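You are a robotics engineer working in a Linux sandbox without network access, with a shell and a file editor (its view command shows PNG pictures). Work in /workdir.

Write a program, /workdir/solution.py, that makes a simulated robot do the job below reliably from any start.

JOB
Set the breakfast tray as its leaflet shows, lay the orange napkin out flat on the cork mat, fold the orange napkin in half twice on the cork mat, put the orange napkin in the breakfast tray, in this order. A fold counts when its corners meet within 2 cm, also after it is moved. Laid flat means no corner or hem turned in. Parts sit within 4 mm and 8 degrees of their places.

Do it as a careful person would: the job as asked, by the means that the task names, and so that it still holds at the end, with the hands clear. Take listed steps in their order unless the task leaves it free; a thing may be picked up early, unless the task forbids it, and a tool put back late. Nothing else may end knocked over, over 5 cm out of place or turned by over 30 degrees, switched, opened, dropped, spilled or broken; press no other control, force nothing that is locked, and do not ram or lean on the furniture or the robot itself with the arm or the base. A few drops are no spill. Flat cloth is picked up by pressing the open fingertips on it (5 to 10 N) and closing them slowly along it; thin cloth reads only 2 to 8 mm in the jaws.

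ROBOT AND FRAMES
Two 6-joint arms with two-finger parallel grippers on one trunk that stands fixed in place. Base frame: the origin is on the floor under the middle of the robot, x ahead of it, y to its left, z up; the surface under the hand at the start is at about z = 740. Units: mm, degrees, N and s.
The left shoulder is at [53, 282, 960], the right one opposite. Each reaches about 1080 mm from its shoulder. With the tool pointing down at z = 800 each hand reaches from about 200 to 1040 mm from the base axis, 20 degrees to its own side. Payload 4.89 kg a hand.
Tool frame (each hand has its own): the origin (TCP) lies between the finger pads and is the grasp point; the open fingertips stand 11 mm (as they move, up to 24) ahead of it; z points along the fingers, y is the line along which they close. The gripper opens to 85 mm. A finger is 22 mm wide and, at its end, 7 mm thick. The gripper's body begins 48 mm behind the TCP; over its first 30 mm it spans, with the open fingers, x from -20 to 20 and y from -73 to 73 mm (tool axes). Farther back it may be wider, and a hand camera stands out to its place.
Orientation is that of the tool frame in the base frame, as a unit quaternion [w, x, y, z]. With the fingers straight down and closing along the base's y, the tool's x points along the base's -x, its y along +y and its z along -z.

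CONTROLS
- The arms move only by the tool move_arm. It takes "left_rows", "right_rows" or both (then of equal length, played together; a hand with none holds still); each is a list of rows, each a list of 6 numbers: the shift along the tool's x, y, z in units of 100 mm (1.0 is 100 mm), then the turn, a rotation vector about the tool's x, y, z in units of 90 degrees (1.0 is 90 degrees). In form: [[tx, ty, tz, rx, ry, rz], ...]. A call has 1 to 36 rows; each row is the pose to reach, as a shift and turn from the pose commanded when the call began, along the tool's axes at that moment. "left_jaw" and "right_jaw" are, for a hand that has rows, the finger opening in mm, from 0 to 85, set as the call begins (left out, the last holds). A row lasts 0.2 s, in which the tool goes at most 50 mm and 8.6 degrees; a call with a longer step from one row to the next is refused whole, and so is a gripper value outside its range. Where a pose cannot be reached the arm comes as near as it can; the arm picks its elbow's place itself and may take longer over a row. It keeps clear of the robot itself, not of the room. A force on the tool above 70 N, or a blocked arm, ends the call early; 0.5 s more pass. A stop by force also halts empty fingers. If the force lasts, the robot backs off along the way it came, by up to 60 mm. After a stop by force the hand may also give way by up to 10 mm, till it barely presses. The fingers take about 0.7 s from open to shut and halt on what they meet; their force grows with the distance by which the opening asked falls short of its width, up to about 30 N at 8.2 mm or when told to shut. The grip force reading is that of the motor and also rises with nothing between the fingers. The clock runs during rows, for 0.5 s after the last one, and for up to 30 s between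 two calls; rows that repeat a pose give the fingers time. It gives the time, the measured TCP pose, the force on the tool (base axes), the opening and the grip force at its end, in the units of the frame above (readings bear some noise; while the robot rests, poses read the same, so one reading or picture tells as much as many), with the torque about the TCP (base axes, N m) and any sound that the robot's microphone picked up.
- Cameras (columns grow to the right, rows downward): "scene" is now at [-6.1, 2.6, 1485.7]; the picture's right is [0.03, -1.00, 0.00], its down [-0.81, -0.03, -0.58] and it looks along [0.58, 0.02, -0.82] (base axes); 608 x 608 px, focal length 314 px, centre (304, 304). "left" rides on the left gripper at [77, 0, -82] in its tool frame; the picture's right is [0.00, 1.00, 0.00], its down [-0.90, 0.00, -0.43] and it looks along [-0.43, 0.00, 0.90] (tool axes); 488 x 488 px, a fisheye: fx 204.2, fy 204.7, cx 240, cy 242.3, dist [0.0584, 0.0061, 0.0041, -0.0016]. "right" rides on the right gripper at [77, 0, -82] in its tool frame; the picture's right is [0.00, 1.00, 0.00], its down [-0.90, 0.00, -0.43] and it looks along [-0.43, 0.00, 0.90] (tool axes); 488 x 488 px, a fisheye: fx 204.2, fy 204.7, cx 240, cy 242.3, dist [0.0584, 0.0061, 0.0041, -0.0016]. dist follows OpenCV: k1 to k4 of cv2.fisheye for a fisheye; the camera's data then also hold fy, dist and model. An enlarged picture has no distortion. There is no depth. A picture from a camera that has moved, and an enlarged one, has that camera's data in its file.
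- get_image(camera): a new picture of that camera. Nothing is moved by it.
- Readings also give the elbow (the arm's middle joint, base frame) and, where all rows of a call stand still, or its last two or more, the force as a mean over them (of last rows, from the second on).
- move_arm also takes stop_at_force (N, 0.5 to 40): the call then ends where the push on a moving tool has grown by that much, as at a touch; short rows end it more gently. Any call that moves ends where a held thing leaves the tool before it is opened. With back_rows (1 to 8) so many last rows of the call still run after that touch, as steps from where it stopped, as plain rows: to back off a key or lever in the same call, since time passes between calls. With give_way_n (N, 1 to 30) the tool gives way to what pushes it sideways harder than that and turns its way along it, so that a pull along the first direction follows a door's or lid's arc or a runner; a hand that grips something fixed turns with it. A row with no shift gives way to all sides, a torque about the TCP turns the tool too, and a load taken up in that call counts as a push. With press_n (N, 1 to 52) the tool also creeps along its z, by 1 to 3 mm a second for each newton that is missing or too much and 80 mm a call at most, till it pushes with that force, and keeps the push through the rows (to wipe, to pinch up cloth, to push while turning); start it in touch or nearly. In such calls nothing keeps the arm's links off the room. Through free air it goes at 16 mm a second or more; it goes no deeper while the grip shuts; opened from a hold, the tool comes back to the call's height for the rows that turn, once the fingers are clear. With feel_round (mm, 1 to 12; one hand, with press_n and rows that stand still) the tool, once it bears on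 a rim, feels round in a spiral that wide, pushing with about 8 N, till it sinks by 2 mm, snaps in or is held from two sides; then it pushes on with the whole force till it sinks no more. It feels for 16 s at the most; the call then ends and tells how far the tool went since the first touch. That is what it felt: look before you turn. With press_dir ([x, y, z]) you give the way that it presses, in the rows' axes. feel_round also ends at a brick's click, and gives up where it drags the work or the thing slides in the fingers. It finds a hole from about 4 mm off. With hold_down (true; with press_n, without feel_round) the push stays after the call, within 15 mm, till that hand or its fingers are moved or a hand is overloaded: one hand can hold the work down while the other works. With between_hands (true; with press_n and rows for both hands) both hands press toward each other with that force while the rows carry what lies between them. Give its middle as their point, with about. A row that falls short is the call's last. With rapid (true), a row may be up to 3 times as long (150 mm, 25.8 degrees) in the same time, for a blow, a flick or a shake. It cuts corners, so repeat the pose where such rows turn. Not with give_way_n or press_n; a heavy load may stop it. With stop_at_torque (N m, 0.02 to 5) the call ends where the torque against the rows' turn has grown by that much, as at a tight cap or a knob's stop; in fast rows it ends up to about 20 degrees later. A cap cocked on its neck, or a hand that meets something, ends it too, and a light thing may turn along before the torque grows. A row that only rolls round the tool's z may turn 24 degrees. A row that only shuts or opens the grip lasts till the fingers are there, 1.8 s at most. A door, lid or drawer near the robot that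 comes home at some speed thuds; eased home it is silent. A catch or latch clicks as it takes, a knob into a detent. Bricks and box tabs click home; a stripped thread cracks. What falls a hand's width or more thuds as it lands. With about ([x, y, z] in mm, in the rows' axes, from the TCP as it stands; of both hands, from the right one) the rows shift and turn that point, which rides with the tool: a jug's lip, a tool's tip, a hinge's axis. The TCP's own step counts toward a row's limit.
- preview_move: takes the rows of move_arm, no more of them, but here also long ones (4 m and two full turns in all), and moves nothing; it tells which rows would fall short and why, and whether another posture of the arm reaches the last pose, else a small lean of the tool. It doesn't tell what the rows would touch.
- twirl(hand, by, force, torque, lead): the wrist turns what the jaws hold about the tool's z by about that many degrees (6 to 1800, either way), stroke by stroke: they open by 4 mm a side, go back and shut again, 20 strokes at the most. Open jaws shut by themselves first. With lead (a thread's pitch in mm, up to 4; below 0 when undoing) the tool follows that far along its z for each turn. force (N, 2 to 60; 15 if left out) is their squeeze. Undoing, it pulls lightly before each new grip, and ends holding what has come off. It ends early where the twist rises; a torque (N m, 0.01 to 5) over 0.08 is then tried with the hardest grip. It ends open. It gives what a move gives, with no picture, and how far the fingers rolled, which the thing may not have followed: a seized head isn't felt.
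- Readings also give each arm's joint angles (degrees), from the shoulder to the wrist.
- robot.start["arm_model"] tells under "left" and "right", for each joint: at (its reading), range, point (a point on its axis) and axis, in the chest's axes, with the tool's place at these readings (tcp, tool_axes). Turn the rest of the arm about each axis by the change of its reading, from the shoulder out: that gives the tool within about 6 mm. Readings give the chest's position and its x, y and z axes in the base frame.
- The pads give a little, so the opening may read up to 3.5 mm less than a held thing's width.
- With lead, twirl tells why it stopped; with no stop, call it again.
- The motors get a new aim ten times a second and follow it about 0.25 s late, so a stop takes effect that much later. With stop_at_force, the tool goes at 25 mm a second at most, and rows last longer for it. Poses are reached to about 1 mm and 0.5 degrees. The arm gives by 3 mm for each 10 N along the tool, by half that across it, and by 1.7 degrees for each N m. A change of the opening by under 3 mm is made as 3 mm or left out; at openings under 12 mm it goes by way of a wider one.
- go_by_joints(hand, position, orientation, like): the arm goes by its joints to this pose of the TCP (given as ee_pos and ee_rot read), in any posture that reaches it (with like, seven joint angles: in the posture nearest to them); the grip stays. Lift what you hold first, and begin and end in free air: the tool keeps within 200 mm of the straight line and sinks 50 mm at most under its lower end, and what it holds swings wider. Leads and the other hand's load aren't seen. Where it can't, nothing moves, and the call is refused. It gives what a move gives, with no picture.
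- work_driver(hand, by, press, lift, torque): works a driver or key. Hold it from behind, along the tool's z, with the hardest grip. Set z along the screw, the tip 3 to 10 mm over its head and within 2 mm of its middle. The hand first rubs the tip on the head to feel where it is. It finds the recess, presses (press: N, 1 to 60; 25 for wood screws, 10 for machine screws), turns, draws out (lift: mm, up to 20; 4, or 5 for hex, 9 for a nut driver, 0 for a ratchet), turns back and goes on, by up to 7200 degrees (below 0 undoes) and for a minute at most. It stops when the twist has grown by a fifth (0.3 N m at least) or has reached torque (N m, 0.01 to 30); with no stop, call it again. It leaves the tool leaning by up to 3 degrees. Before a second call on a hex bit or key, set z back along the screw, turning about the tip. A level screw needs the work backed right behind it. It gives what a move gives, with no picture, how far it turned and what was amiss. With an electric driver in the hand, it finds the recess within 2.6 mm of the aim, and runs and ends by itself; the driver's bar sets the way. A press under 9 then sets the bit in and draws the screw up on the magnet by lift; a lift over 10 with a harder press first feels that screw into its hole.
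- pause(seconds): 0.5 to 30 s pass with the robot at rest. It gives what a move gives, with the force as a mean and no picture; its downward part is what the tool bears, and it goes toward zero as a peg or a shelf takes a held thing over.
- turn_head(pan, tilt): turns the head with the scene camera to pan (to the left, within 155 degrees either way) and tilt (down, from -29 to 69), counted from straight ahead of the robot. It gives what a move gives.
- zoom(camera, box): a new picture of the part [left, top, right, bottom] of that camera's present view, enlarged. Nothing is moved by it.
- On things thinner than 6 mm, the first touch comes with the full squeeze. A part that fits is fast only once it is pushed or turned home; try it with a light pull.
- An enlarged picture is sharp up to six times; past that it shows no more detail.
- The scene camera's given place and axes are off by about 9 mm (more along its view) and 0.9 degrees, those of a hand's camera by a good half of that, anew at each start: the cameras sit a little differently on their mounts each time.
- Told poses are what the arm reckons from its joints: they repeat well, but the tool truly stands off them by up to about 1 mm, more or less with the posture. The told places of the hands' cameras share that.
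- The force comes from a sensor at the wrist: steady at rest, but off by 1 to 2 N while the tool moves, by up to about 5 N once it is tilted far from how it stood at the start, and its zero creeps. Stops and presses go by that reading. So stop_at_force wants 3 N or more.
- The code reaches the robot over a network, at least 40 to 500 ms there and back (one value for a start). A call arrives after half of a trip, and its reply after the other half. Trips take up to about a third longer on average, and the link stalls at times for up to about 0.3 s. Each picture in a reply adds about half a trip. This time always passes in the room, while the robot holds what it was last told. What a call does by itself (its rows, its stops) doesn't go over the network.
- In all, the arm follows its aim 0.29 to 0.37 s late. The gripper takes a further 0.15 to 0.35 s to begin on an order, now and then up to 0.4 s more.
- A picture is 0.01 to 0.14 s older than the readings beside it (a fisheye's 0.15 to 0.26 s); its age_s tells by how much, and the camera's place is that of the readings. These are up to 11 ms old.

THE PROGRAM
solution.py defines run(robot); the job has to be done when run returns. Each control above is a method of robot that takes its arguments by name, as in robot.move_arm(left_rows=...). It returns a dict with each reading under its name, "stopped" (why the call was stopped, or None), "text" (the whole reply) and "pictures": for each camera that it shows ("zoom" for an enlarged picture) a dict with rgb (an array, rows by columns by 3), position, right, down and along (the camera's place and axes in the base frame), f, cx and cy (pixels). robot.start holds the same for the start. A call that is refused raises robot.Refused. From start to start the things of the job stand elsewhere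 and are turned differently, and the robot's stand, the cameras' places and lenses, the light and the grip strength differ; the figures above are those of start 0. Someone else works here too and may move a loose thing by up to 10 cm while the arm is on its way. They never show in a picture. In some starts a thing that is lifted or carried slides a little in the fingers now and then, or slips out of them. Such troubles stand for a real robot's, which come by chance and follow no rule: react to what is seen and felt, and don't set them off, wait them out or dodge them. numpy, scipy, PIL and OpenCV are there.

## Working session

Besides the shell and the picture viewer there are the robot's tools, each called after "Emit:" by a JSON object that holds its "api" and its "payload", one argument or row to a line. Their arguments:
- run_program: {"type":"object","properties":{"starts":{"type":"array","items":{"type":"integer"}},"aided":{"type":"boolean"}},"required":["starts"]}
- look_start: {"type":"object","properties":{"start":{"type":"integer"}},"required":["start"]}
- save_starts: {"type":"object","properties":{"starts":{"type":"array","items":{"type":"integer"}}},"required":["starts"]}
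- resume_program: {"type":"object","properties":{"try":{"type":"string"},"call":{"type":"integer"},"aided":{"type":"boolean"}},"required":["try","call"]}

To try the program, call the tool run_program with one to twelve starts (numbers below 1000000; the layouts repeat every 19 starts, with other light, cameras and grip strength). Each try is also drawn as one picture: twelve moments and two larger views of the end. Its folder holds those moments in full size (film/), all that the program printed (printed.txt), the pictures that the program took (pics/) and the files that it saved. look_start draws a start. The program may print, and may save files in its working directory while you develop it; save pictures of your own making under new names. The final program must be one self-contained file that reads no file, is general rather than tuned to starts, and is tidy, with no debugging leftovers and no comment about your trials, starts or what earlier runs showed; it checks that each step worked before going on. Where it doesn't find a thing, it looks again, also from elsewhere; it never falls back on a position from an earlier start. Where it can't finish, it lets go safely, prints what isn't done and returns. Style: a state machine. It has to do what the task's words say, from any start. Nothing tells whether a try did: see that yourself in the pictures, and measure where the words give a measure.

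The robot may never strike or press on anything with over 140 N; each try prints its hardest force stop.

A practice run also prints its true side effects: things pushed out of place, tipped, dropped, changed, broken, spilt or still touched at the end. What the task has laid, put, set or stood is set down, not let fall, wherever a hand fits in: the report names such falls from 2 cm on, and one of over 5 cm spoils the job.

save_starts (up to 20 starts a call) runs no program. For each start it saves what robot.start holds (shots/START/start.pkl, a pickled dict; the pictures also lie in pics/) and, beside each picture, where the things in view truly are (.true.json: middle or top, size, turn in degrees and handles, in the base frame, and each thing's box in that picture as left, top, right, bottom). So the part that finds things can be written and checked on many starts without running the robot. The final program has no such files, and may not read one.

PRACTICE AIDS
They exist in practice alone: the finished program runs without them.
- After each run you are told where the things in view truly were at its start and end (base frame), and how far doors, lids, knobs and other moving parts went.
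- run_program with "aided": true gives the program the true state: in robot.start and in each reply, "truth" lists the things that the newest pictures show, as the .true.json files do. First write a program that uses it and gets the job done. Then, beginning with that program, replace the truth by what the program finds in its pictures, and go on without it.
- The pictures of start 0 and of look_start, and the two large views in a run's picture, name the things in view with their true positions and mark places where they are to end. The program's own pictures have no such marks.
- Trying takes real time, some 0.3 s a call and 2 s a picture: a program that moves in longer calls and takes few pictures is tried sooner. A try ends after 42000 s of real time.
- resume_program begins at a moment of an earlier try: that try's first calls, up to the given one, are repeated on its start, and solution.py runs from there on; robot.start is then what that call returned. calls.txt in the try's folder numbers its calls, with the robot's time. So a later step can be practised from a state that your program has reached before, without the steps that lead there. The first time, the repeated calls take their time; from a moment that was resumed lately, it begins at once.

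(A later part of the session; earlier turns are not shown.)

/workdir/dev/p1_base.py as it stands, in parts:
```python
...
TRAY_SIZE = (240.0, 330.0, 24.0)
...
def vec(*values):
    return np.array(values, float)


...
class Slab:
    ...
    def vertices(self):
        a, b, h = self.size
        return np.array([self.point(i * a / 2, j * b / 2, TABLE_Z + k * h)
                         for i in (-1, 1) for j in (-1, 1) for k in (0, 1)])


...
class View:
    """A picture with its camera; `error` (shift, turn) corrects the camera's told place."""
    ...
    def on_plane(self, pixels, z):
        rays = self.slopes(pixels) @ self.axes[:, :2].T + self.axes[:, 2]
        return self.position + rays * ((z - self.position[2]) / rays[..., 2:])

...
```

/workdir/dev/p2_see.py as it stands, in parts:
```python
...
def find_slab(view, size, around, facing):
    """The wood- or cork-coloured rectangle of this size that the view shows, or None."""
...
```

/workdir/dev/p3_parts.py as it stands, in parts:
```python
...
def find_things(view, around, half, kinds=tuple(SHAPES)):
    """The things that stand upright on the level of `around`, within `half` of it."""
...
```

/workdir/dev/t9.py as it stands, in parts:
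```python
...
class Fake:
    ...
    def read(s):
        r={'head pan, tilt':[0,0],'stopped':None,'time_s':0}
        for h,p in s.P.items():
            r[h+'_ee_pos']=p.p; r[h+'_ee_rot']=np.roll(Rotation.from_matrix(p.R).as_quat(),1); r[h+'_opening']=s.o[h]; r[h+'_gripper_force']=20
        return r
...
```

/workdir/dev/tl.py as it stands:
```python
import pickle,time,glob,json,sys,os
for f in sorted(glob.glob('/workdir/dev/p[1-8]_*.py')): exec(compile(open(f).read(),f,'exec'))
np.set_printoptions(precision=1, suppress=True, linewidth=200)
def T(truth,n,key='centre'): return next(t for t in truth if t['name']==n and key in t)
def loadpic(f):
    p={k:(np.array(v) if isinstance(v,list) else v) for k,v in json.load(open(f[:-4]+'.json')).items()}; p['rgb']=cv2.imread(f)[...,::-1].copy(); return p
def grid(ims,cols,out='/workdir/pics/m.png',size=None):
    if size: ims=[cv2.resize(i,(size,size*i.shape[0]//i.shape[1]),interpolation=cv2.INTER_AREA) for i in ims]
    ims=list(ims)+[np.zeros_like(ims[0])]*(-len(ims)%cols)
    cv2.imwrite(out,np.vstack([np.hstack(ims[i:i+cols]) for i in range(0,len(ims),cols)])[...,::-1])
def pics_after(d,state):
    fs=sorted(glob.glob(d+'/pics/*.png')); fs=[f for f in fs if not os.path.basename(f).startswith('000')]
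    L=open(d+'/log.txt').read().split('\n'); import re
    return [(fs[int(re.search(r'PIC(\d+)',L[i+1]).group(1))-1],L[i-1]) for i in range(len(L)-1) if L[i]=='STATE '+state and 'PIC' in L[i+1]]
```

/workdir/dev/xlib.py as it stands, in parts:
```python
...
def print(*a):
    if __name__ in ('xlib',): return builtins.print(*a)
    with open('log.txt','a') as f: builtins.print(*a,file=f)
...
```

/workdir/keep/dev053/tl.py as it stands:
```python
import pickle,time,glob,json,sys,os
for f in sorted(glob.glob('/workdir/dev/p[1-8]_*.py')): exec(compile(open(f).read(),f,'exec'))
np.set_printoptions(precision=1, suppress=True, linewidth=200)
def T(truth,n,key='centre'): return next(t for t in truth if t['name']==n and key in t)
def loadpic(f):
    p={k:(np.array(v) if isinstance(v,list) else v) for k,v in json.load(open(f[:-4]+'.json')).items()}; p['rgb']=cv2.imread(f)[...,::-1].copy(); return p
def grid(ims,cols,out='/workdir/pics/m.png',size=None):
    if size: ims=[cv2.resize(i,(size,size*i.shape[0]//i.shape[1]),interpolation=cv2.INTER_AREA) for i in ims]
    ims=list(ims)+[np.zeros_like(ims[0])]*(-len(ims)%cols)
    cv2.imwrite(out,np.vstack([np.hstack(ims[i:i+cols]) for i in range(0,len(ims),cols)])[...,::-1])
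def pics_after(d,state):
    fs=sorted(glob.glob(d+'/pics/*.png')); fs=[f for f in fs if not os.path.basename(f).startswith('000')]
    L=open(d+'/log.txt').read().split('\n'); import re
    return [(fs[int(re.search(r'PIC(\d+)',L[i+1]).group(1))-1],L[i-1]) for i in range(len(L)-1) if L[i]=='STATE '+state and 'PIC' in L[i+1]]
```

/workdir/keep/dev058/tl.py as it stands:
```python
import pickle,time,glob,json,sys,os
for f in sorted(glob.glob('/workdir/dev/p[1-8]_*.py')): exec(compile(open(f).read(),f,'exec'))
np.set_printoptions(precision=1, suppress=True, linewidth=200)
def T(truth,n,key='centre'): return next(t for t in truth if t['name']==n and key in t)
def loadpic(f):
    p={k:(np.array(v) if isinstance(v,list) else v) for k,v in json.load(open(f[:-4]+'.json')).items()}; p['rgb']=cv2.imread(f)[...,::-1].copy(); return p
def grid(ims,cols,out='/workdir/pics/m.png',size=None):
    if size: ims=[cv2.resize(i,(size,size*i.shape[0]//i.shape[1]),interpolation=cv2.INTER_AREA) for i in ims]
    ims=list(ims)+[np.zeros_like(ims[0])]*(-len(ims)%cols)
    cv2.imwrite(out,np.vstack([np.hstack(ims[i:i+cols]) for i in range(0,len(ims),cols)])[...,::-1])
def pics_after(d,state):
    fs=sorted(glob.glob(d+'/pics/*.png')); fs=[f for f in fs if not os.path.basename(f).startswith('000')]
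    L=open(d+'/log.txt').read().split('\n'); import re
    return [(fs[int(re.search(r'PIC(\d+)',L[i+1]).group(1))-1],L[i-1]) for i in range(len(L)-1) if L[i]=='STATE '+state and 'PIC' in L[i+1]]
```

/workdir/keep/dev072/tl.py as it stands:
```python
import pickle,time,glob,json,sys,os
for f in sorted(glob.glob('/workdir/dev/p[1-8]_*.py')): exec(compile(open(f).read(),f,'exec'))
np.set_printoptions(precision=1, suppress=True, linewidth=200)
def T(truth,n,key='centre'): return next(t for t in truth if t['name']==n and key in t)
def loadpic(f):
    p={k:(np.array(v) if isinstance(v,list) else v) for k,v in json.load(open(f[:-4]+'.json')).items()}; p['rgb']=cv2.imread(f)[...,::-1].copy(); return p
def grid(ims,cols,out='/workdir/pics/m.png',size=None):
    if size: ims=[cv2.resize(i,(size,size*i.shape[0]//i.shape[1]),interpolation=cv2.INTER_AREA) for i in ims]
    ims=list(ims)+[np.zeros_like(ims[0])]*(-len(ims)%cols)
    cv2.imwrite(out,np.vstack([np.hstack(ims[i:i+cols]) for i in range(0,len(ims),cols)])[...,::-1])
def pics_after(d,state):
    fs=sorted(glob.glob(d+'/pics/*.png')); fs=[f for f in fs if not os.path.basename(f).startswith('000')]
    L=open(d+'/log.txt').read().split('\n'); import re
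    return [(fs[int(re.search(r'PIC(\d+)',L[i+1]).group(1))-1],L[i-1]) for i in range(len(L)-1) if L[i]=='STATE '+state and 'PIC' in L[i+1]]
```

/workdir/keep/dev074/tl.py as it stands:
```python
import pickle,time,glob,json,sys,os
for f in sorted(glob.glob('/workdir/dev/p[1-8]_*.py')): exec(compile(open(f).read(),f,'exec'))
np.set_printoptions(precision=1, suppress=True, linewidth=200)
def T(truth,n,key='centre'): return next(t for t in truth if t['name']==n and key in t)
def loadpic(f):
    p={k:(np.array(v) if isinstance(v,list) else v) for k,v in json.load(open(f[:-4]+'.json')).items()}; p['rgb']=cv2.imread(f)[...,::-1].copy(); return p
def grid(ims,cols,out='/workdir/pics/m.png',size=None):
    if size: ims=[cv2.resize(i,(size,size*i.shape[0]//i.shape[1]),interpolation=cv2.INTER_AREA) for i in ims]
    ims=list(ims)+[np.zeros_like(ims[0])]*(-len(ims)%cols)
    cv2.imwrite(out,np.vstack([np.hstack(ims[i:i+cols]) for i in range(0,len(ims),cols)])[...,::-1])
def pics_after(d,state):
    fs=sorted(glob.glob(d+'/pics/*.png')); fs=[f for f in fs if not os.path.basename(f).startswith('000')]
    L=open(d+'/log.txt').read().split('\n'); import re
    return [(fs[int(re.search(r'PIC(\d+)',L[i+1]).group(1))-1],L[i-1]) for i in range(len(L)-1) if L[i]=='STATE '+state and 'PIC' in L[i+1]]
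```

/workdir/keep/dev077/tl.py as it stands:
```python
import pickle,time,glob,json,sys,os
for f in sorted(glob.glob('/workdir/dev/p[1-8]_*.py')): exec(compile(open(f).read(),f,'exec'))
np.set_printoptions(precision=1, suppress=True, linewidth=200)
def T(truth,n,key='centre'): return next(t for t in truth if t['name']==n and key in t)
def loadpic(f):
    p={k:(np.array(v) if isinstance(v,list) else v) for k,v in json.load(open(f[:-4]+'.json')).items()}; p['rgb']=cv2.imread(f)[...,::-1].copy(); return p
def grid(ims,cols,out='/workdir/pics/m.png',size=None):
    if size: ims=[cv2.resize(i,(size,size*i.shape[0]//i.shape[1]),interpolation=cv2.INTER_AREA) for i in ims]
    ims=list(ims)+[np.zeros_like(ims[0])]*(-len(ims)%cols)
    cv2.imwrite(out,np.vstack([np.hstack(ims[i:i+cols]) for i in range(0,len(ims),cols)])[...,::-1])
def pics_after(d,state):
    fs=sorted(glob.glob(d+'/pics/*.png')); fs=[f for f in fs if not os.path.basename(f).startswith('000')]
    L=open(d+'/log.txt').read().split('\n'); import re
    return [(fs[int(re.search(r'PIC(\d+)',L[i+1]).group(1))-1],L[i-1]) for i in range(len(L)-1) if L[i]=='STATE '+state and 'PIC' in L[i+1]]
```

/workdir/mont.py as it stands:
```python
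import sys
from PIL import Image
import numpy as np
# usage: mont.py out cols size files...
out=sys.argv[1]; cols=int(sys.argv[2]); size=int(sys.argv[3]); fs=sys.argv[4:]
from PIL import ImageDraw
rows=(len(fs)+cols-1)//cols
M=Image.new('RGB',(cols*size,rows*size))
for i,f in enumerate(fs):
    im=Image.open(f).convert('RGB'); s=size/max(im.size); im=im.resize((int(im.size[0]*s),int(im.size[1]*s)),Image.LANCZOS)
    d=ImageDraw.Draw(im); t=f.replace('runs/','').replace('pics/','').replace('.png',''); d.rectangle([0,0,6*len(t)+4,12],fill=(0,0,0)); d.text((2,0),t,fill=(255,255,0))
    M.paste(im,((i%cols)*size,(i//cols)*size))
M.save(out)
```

View /workdir/pics/m.png

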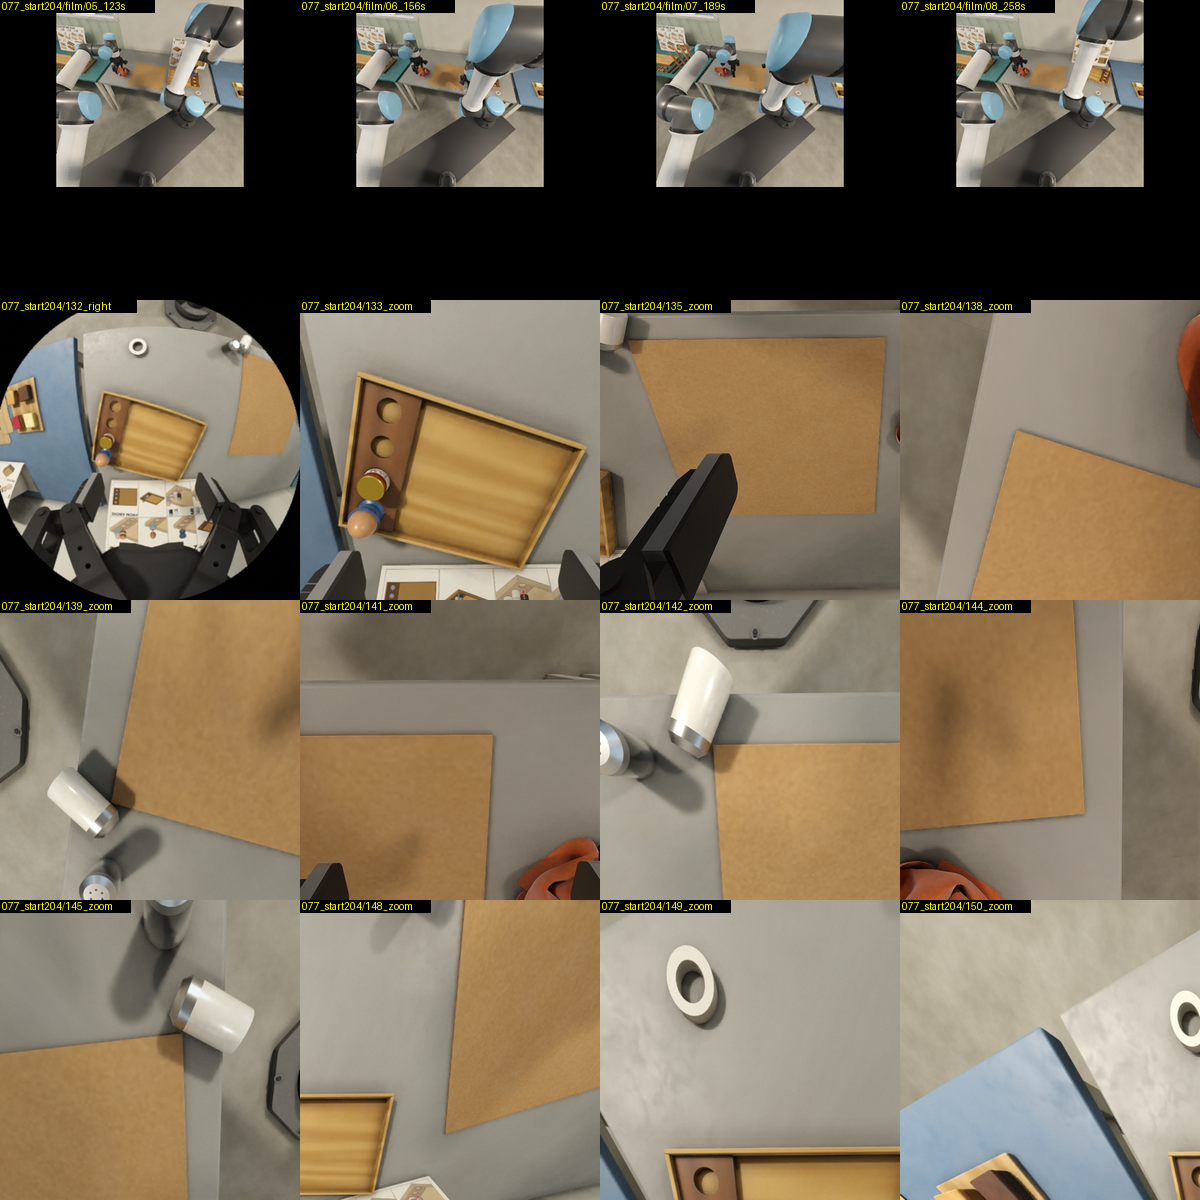

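```bash
cd /workdir; d=runs/077_start204/pics; python3 mont.py pics/m.png 3 400 $d/108_zoom.png $d/110_zoom.png $d/113_zoom.png $d/115_zoom.png $d/117_zoom.png $d/125_zoom.png; cat $d/125_zoom.json | cut -c1-400; cat dev/p3_parts.py
```

```text
{"position": [373.5, -800.1, 889.6], "right": [0.7103, 0.7039, 0.0045], "down": [0.6326, -0.641, 0.4346], "along": [0.3088, -0.3059, -0.9006], "f": 113.8, "cx": 243.8, "cy": 243.8, "age_s": 0.239}
# ------------------------------------------------------------------- parts

# tips: the fingertips' height over the part's foot; hole: its place along the rack;
# seat: the height of its foot over the tray's floor. The order is the leaflet's.
Part = namedtuple("Part", "name kind tips hole seat")
PARTS = (
    Part("egg cup", "cup", 26.0, 81.0, 0.0),
    Part("boiled egg", "egg", 23.0, 81.0, 24.0),
    Part("jam jar", "jar", 22.0, 23.0, 0.0),
    Part("salt pot", "pot", 25.0, -31.0, 0.0),
    Part("pepper pot", "pot", 25.0, -83.5, 0.0),
)
RACK_LINE = -119.5
RACK_DEPTH = 10.0

# mark: the height of the round feature by which a thing is found; hues: that feature's colour;
# profile: (radius, height) along its body; pitch: how far its top points down when it lies on its side.
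Shape = namedtuple("Shape", "radius height mark hues profile pitch")
EGG_PROFILE = [(20.4 * np.sin(a) * (1 + 0.09 * np.cos(a)), 27.0 * (1 - np.cos(a))) for a in np.linspace(0, np.pi, 21)]
SHAPES = {
    "cup": Shape(24.0, 46.0, 46.0, (195, 235, 0.35), ((21, 0), (21, 3), (8, 8), (8, 14), (20, 26), (24, 46)), -4),
    "egg": Shape(20.4, 54.0, 27.0, (19, 31.5, 0.25), EGG_PROFILE, 14),
    "jar": Shape(19.5, 45.0, 45.0, (43, 58, 0.3), ((19, 0), (19.5, 45)), 0),
    "pot": Shape(16.0, 56.0, 56.0, None, ((16, 0), (16, 50), (11, 56)), 0),
}
CAP_HOLES_RADIUS = 5.6

Thing = namedtuple("Thing", "kind foot")
# A thing on its side. match: how well it was seen, up to 1; way: the bearing toward its foot.
Fallen = namedtuple("Fallen", "match middle way")


def seat_of(part, tray):
    return tray.point(part.hole, RACK_LINE, TRAY_FLOOR_Z + part.seat)


def rack_of(tray):
    return Slab((226.0, 78.0, RACK_DEPTH), *tray.point(0, RACK_LINE)[:2], tray.yaw)


def feature_vertices(kind, foot):
    """The egg's shell, or the top rim of any other thing."""
    shape = SHAPES[kind]
    rim = [(shape.radius, shape.height), (shape.radius, shape.height - (7 if kind == "jar" else 1))]
    profile = shape.profile if kind == "egg" else rim
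    return np.vstack([circle(foot + z * UP, radius, 36) for radius, z in profile])


def band_kernel(inner, outer, step):
    cells = np.arange(-int(outer / step), int(outer / step) + 1) * step
    radius = np.hypot(*np.meshgrid(cells, cells))
    band = np.float32((radius >= inner) & (radius <= outer))
    return band / band.sum()


def band_mean(image, inner, outer, step):
    return cv2.filter2D(np.float32(image), -1, band_kernel(inner, outer, step))


def peaks(score, plan, least, count):
    """The best few places of a score map, at least 25 mm apart."""
    score = score.copy()
    for _ in range(count):
        _, best, _, cell = cv2.minMaxLoc(score)
        if best < least:
            return
        yield plan.point(cell)
        cv2.circle(score, cell, int(25 / plan.step), 0, -1)


def feature_image(colours, kind):
    """A picture in which this kind of thing is lighter than the table and the tray."""
    red, green, blue = cv2.split(colours.image)
    if kind == "egg":
        return cv2.GaussianBlur(3 * red - 4.5 * green + 1.5 * blue, (0, 0), 1.0)
    return green - blue if kind == "jar" else blue - red


def fit_coloured(view, colours, kind, foot):
    """The exact foot of a cup, egg or jar that stands at about this place, or None."""
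    image, nearer = feature_image(colours, kind), unit(view.position - foot - SHAPES[kind].mark * UP)
    x, seen = fit_outlines(lambda x: [(view, image, feature_vertices(kind, foot + level(x) + x[2] * nearer))],
                           np.zeros(3), vec(10, 10, 3), (5, 2, 0.7))
    return foot + level(x) if seen[0] > 0.6 and abs(x[2]) < 22 else None


def blobs(view, colours, shape, around, half):
    """The feet, on the level of `around`, of round patches with the shape's size and colour."""
    plan = Plan(around + shape.mark * UP, half, 2.0)
    mask = view.sample(colours.mask(*shape.hues), plan.points)
    score = (band_mean(mask, 0, 0.9 * shape.radius, plan.step)
             - band_mean(mask, 1.25 * shape.radius, 1.7 * shape.radius, plan.step))
    return [at_height(place, around[2]) for place in peaks(score, plan, 0.55, 3)]


def find_coloured(view, colours, kind, around, half):
    """The foot of the cup, egg or jar that stands on the level of `around`, or None."""
    feet = (fit_coloured(view, colours, kind, foot) for foot in blobs(view, colours, SHAPES[kind], around, half))
    return next((foot for foot in feet if foot is not None), None)


def lying_rings(shape, profile, middle, way):
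    rings = np.array([circle((z - shape.height / 2) * UP, radius) for radius, z in profile])
    return middle + rings @ spin(heading(90), 90 + shape.pitch) @ spin(UP, -way)


def silhouette(view, shape, middle, way, count=60):
    """The outline of a lying thing as seen on its middle's level: offsets from the middle, and their normals."""
    seen = view.on_plane(view.project(lying_rings(shape, shape.profile, middle, way)), middle[2]) - middle
    mask = np.zeros((501, 501), np.uint8)
    for pair in zip(seen, seen[1:]):
        cv2.fillConvexPoly(mask, cv2.convexHull(np.int32(np.round(5 * np.vstack(pair)[:, :2] + 250))), 1)
    outline = outlines(mask)[0][:, 0] / 5 - 50
    marks = np.arange(count) * len(outline) // count
    return outline[marks], bearing(outline[(marks + 8) % len(outline)] - outline[marks - 8]) + 90


def find_fallen(view, kind, around, half, step=1.0):
    """Matches for a thing on its side, by outline and colour: the best of each 50 mm square and way, best first."""
    shape, colours = SHAPES[kind], Colours(view.rgb)
    plan, block, margin = Plan(around + shape.radius * UP, half + 52, step), int(25 / step), int(76 / step)
    slopes = np.stack(np.gradient(np.log(view.sample(colours.image, plan.points) + 20), axis=(1, 0)), -1)
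    steep = [norm(slopes @ heading(turn)[:2]) for turn in range(0, 180, 15)]
    edges = [cv2.blur(cv2.dilate(np.clip((steep[k] - steep[k - 6]) / 0.04, 0, 1), disc(1)), (2, 2)) for k in range(12)]
    coloured = colours.mask(*shape.hues) if shape.hues else np.ones(colours.hue.shape, np.uint8)

    def match(cell, way):
        offsets, normals = silhouette(view, shape, plan.point(cell), way)
        score = np.mean([edges[int(round(normal / 15)) % 12][y:y + 2 * block + 1, x:x + 2 * block + 1]
                         for (x, y), normal in zip(np.int32(np.round(offsets / step + cell - block)), normals)], axis=0)
        _, best, _, shift = cv2.minMaxLoc(score)
        middle = plan.point(cell + np.subtract(shift, block))
        mark = lying_rings(shape, [(shape.radius, shape.mark - 3)], middle, way)[0]
        return Fallen(best * (0.7 + 0.3 * view.sample(coloured, mark[mark[:, 2] > middle[2] + 10]).mean()), middle, way)

    cells = np.linspace(margin, len(plan.points) - margin, -(-half // 25)).astype(int)
    matches = [match(vec(x, y), way) for x in cells for y in cells for way in range(0, 360, int(10 * step))]
    return sorted(matches, key=lambda fallen: -fallen.match)


def fit_egg(views, middle, way, pitch):
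    """The egg's middle, the bearing toward its foot, and its pitch, from its outlines in views from two sides."""
    images = [feature_image(Colours(view.rgb), "egg") for view in views]
    shell = lying_rings(SHAPES["egg"]._replace(pitch=pitch), EGG_PROFILE, np.zeros(3), way).reshape(-1, 3)

    def placed(x):
        return middle + x[:3] + Rotation.from_rotvec(x[3:]).apply(shell)

    x, _ = fit_outlines(lambda x: [(view, image, placed(x)) for view, image in zip(views, images)],
                        np.zeros(6), vec(3, 3, 3, 0.3, 0.3, 0.3), (4, 2, 1, 0.7))
    foot, *_, top = placed(x)
    return middle + x[:3], bearing(foot - top), np.degrees(np.arcsin(unit(foot - top)[2]))


def find_pots(view, colours, around, half):
    """The feet of the pots on the level of `around`, known by the six holes in their caps."""
    shade, rim = -np.log(colours.light + 30), circle(np.zeros(3), CAP_HOLES_RADIUS, 48)
    plan = Plan(around + SHAPES["pot"].mark * UP, half, 0.6)
    top = view.sample(shade, plan.points)

    def hole_depths(rings):
        rings = np.reshape(rings, (6, 8, *np.shape(rings[0])))
        return rings - np.roll(rings, 4, axis=1)

    shifts = np.int32(np.round(-rim[:, :2] / plan.step))
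    score = hole_depths([np.roll(top, shift, axis=(1, 0)) for shift in shifts]).min(0).max(0)
    feet = []
    for place in peaks(score, plan, 0.06, 6):
        centres = Plan(place, 1.0, 0.1).points.reshape(-1, 3)
        holes = hole_depths(view.sample(shade, rim[:, None] + centres))
        phase, centre = np.unravel_index(np.argmax(holes.mean(0)), holes.shape[1:])
        depths = holes[:, phase, centre]
        if depths.min() > max(0.075, 0.55 * depths.mean()):
            feet.append(at_height(centres[centre], around[2]))
    return feet[:2]


def find_things(view, around, half, kinds=tuple(SHAPES)):
    """The things that stand upright on the level of `around`, within `half` of it."""
    colours = Colours(view.rgb)
    things = []
    for kind in kinds:
        feet = (find_pots(view, colours, around, half) if kind == "pot"
                else [find_coloured(view, colours, kind, around, half)])
        things += [Thing(kind, foot) for foot in feet if foot is not None]
    return things


def nearest(things, kind, place, within):
    """The foot of the thing of this kind that is nearest to `place`, or None."""
    feet = [thing.foot for thing in things if thing.kind == kind and norm(level(thing.foot - place)) < within]
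    return min(feet, key=lambda foot: norm(foot - place), default=None)


def stands_at(view, kind, place, leeway):
    colours = Colours(view.rgb)
    feet = find_pots(view, colours, place, 30) if kind == "pot" else [fit_coloured(view, colours, kind, place)]
    return any(foot is not None and norm(foot - place) < leeway for foot in feet)


def triangulate(sightings):
    """The point nearest to the rays [(view, a point on the ray)]."""
    rays = [unit(point - view.position) for view, point in sightings]
    across = [np.eye(3) - np.outer(ray, ray) for ray in rays]
    return np.linalg.solve(sum(across), sum(a @ point for a, (_, point) in zip(across, sightings)))


def paleness(view, foot):
    """How light the side of a pot looks beside the table around it."""
    light = Colours(view.rgb).light
    facing = bearing(view.position - foot)
    wall = [foot + SHAPES["pot"].radius * heading(facing + turn) + z * UP
            for turn in range(-30, 31, 10) for z in range(8, 33, 4)]
    table = np.percentile(view.sample(light, circle(foot, 45)), 65)
    return float(np.median(view.sample(light, np.array(wall))) / table)


def room(points, things):
    """The least gap between the points and the things, seen from above."""
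    return min((norm((points - thing.foot)[:, :2]).min() - SHAPES[thing.kind].radius for thing in things), default=99)


def finger_room(foot, yaw, opening, others, tray):
    """The least gap between the open fingers around `foot` and the other things or the tray's rim."""
    marks = np.array([foot + a * heading(yaw) + side * (opening / 2 + b) * heading(yaw + 90.0)
                      for a in (-11, 0, 11) for b in (0, 13) for side in (-1, 1)])
    return min(room(marks, others), np.abs(tray.outside_by(marks) + 4).min() + 2)
```

View /workdir/pics/m.png

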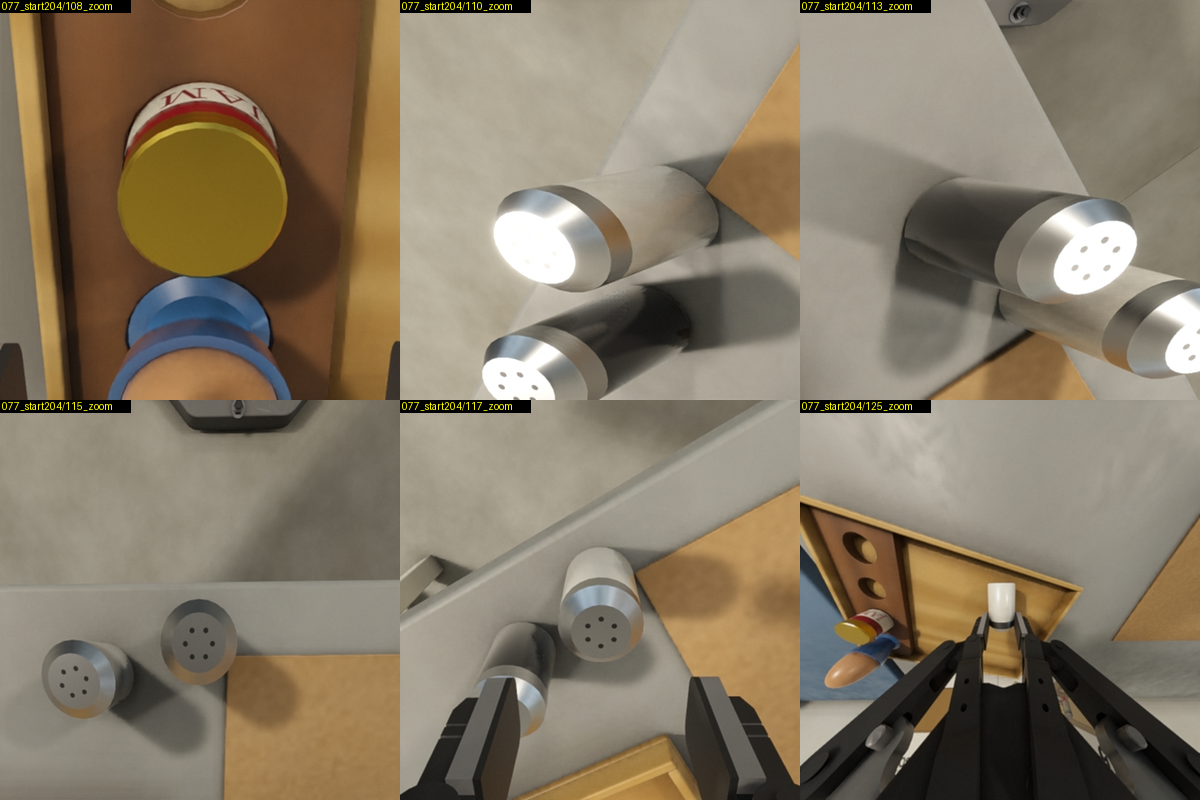

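```bash
cd /workdir; cat > dev/t34.py <<'E'
exec(open('/workdir/dev/tl.py').read())
d='/workdir/runs/077_start204/pics/'
print(sorted(os.path.basename(f) for f in glob.glob(d+'*.png'))[:12])
for f in sorted(glob.glob(d+'*.png'))[:8]:
    v=View(loadpic(f))
    if 'right' in f or 'zoom' in f:
        t=find_slab(v,TRAY_SIZE,vec(430,-780,740),-45)
        print(f[-14:],None if t is None else t.place)
v=View(loadpic(d+'117_zoom.png'))
print('corner 117',v.on_plane(vec((667-400)*488/400,(735-400)*488/400),764))
print('salt',[t.foot for t in find_things(v,v.on_plane(vec(244,244),780)*vec(1,1,0)+vec(0,0,740),80)])
v=View(loadpic(d+'132_right.png'));t=find_slab(v,TRAY_SIZE,vec(430,-780,740),-45);print('after',t.place,t.vertices()[::2])
E
python3 dev/t34.py; sed -n 96,108p runs/077_start204/calls.txt | tr '\n' ';'
```

```text
['000_left.png', '000_right.png', '000_scene.png', '002_left.png', '005_right.png', '006_zoom.png', '008_zoom.png', '011_zoom.png', '012_zoom.png', '014_zoom.png', '015_zoom.png', '018_zoom.png']
/000_right.png None
/005_right.png [ 407.8 -773.7  -45. ]
s/006_zoom.png [ 410.1 -775.7  -44.4]
s/008_zoom.png None
s/011_zoom.png None
corner 117 [ 436.3 -557.8  764. ]
salt [array([ 381.6, -492.7,  740. ])]
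after [ 399.1 -936.1  -62.4] [[  197.3  -906.2   740. ]
 [  489.7  -753.3   740. ]
 [  308.5 -1118.9   740. ]
 [  600.9  -966.    740. ]]
96 154.5 s zoom;97 155.7 s move_arm;98 158.6 s move_arm;99 159.9 s move_arm;100 161.3 s move_arm;101 166.9 s move_arm;102 167.1 s zoom;103 170.3 s move_arm;104 173.3 s move_arm;105 174.6 s move_arm;106 176.4 s move_arm;107 180.7 s move_arm;108 180.9 s get_image;
```

```bash
cd /workdir; python3 dev/ua.py 077
```

```text
194 23 23 35 54 48 62 49 79 65 100 50 27 27 25
195 19 19 25 39 58 59 69 102 102 53 28 28 25
196 21 22 32 48 48 77 77 75 108 109 109 55 30 30 28
197 22 22 24 51 33 32 27 40 51 74 75 99 99 50 26 26 26
198 21 21 30 41 58 59 97 97 50 26 26 25
199 20 20 45 39 58 45 61 61 98 78 78 102 52 27 27 29
200 18 18 18 20 45 49 54 37 51 55 62 59 100 72 79 70 104 54 27 26 39 30 20 25 36 40 60 62 64 97 78 77 71 103 103 103 54 29 28 44 62 67 68 103 104 53 28 28 25
201 19 19 17 18 39 33 33 27 43 39 47 41 43 61 43 30 38 45 46 69 69 67 100 99 78 78 72 102 102 82 82 69 102 102 102 80 79 73 101 103 52 28 28 27
202 28 28 27 23 56 73 75 69 105 105 53 29 29 27
203 18 18 26 37 58 59 67 99 100 100 51 27 27 28
204 
205 19 19 25 42 66 66 67 96 98 98 49 27 27 26
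```

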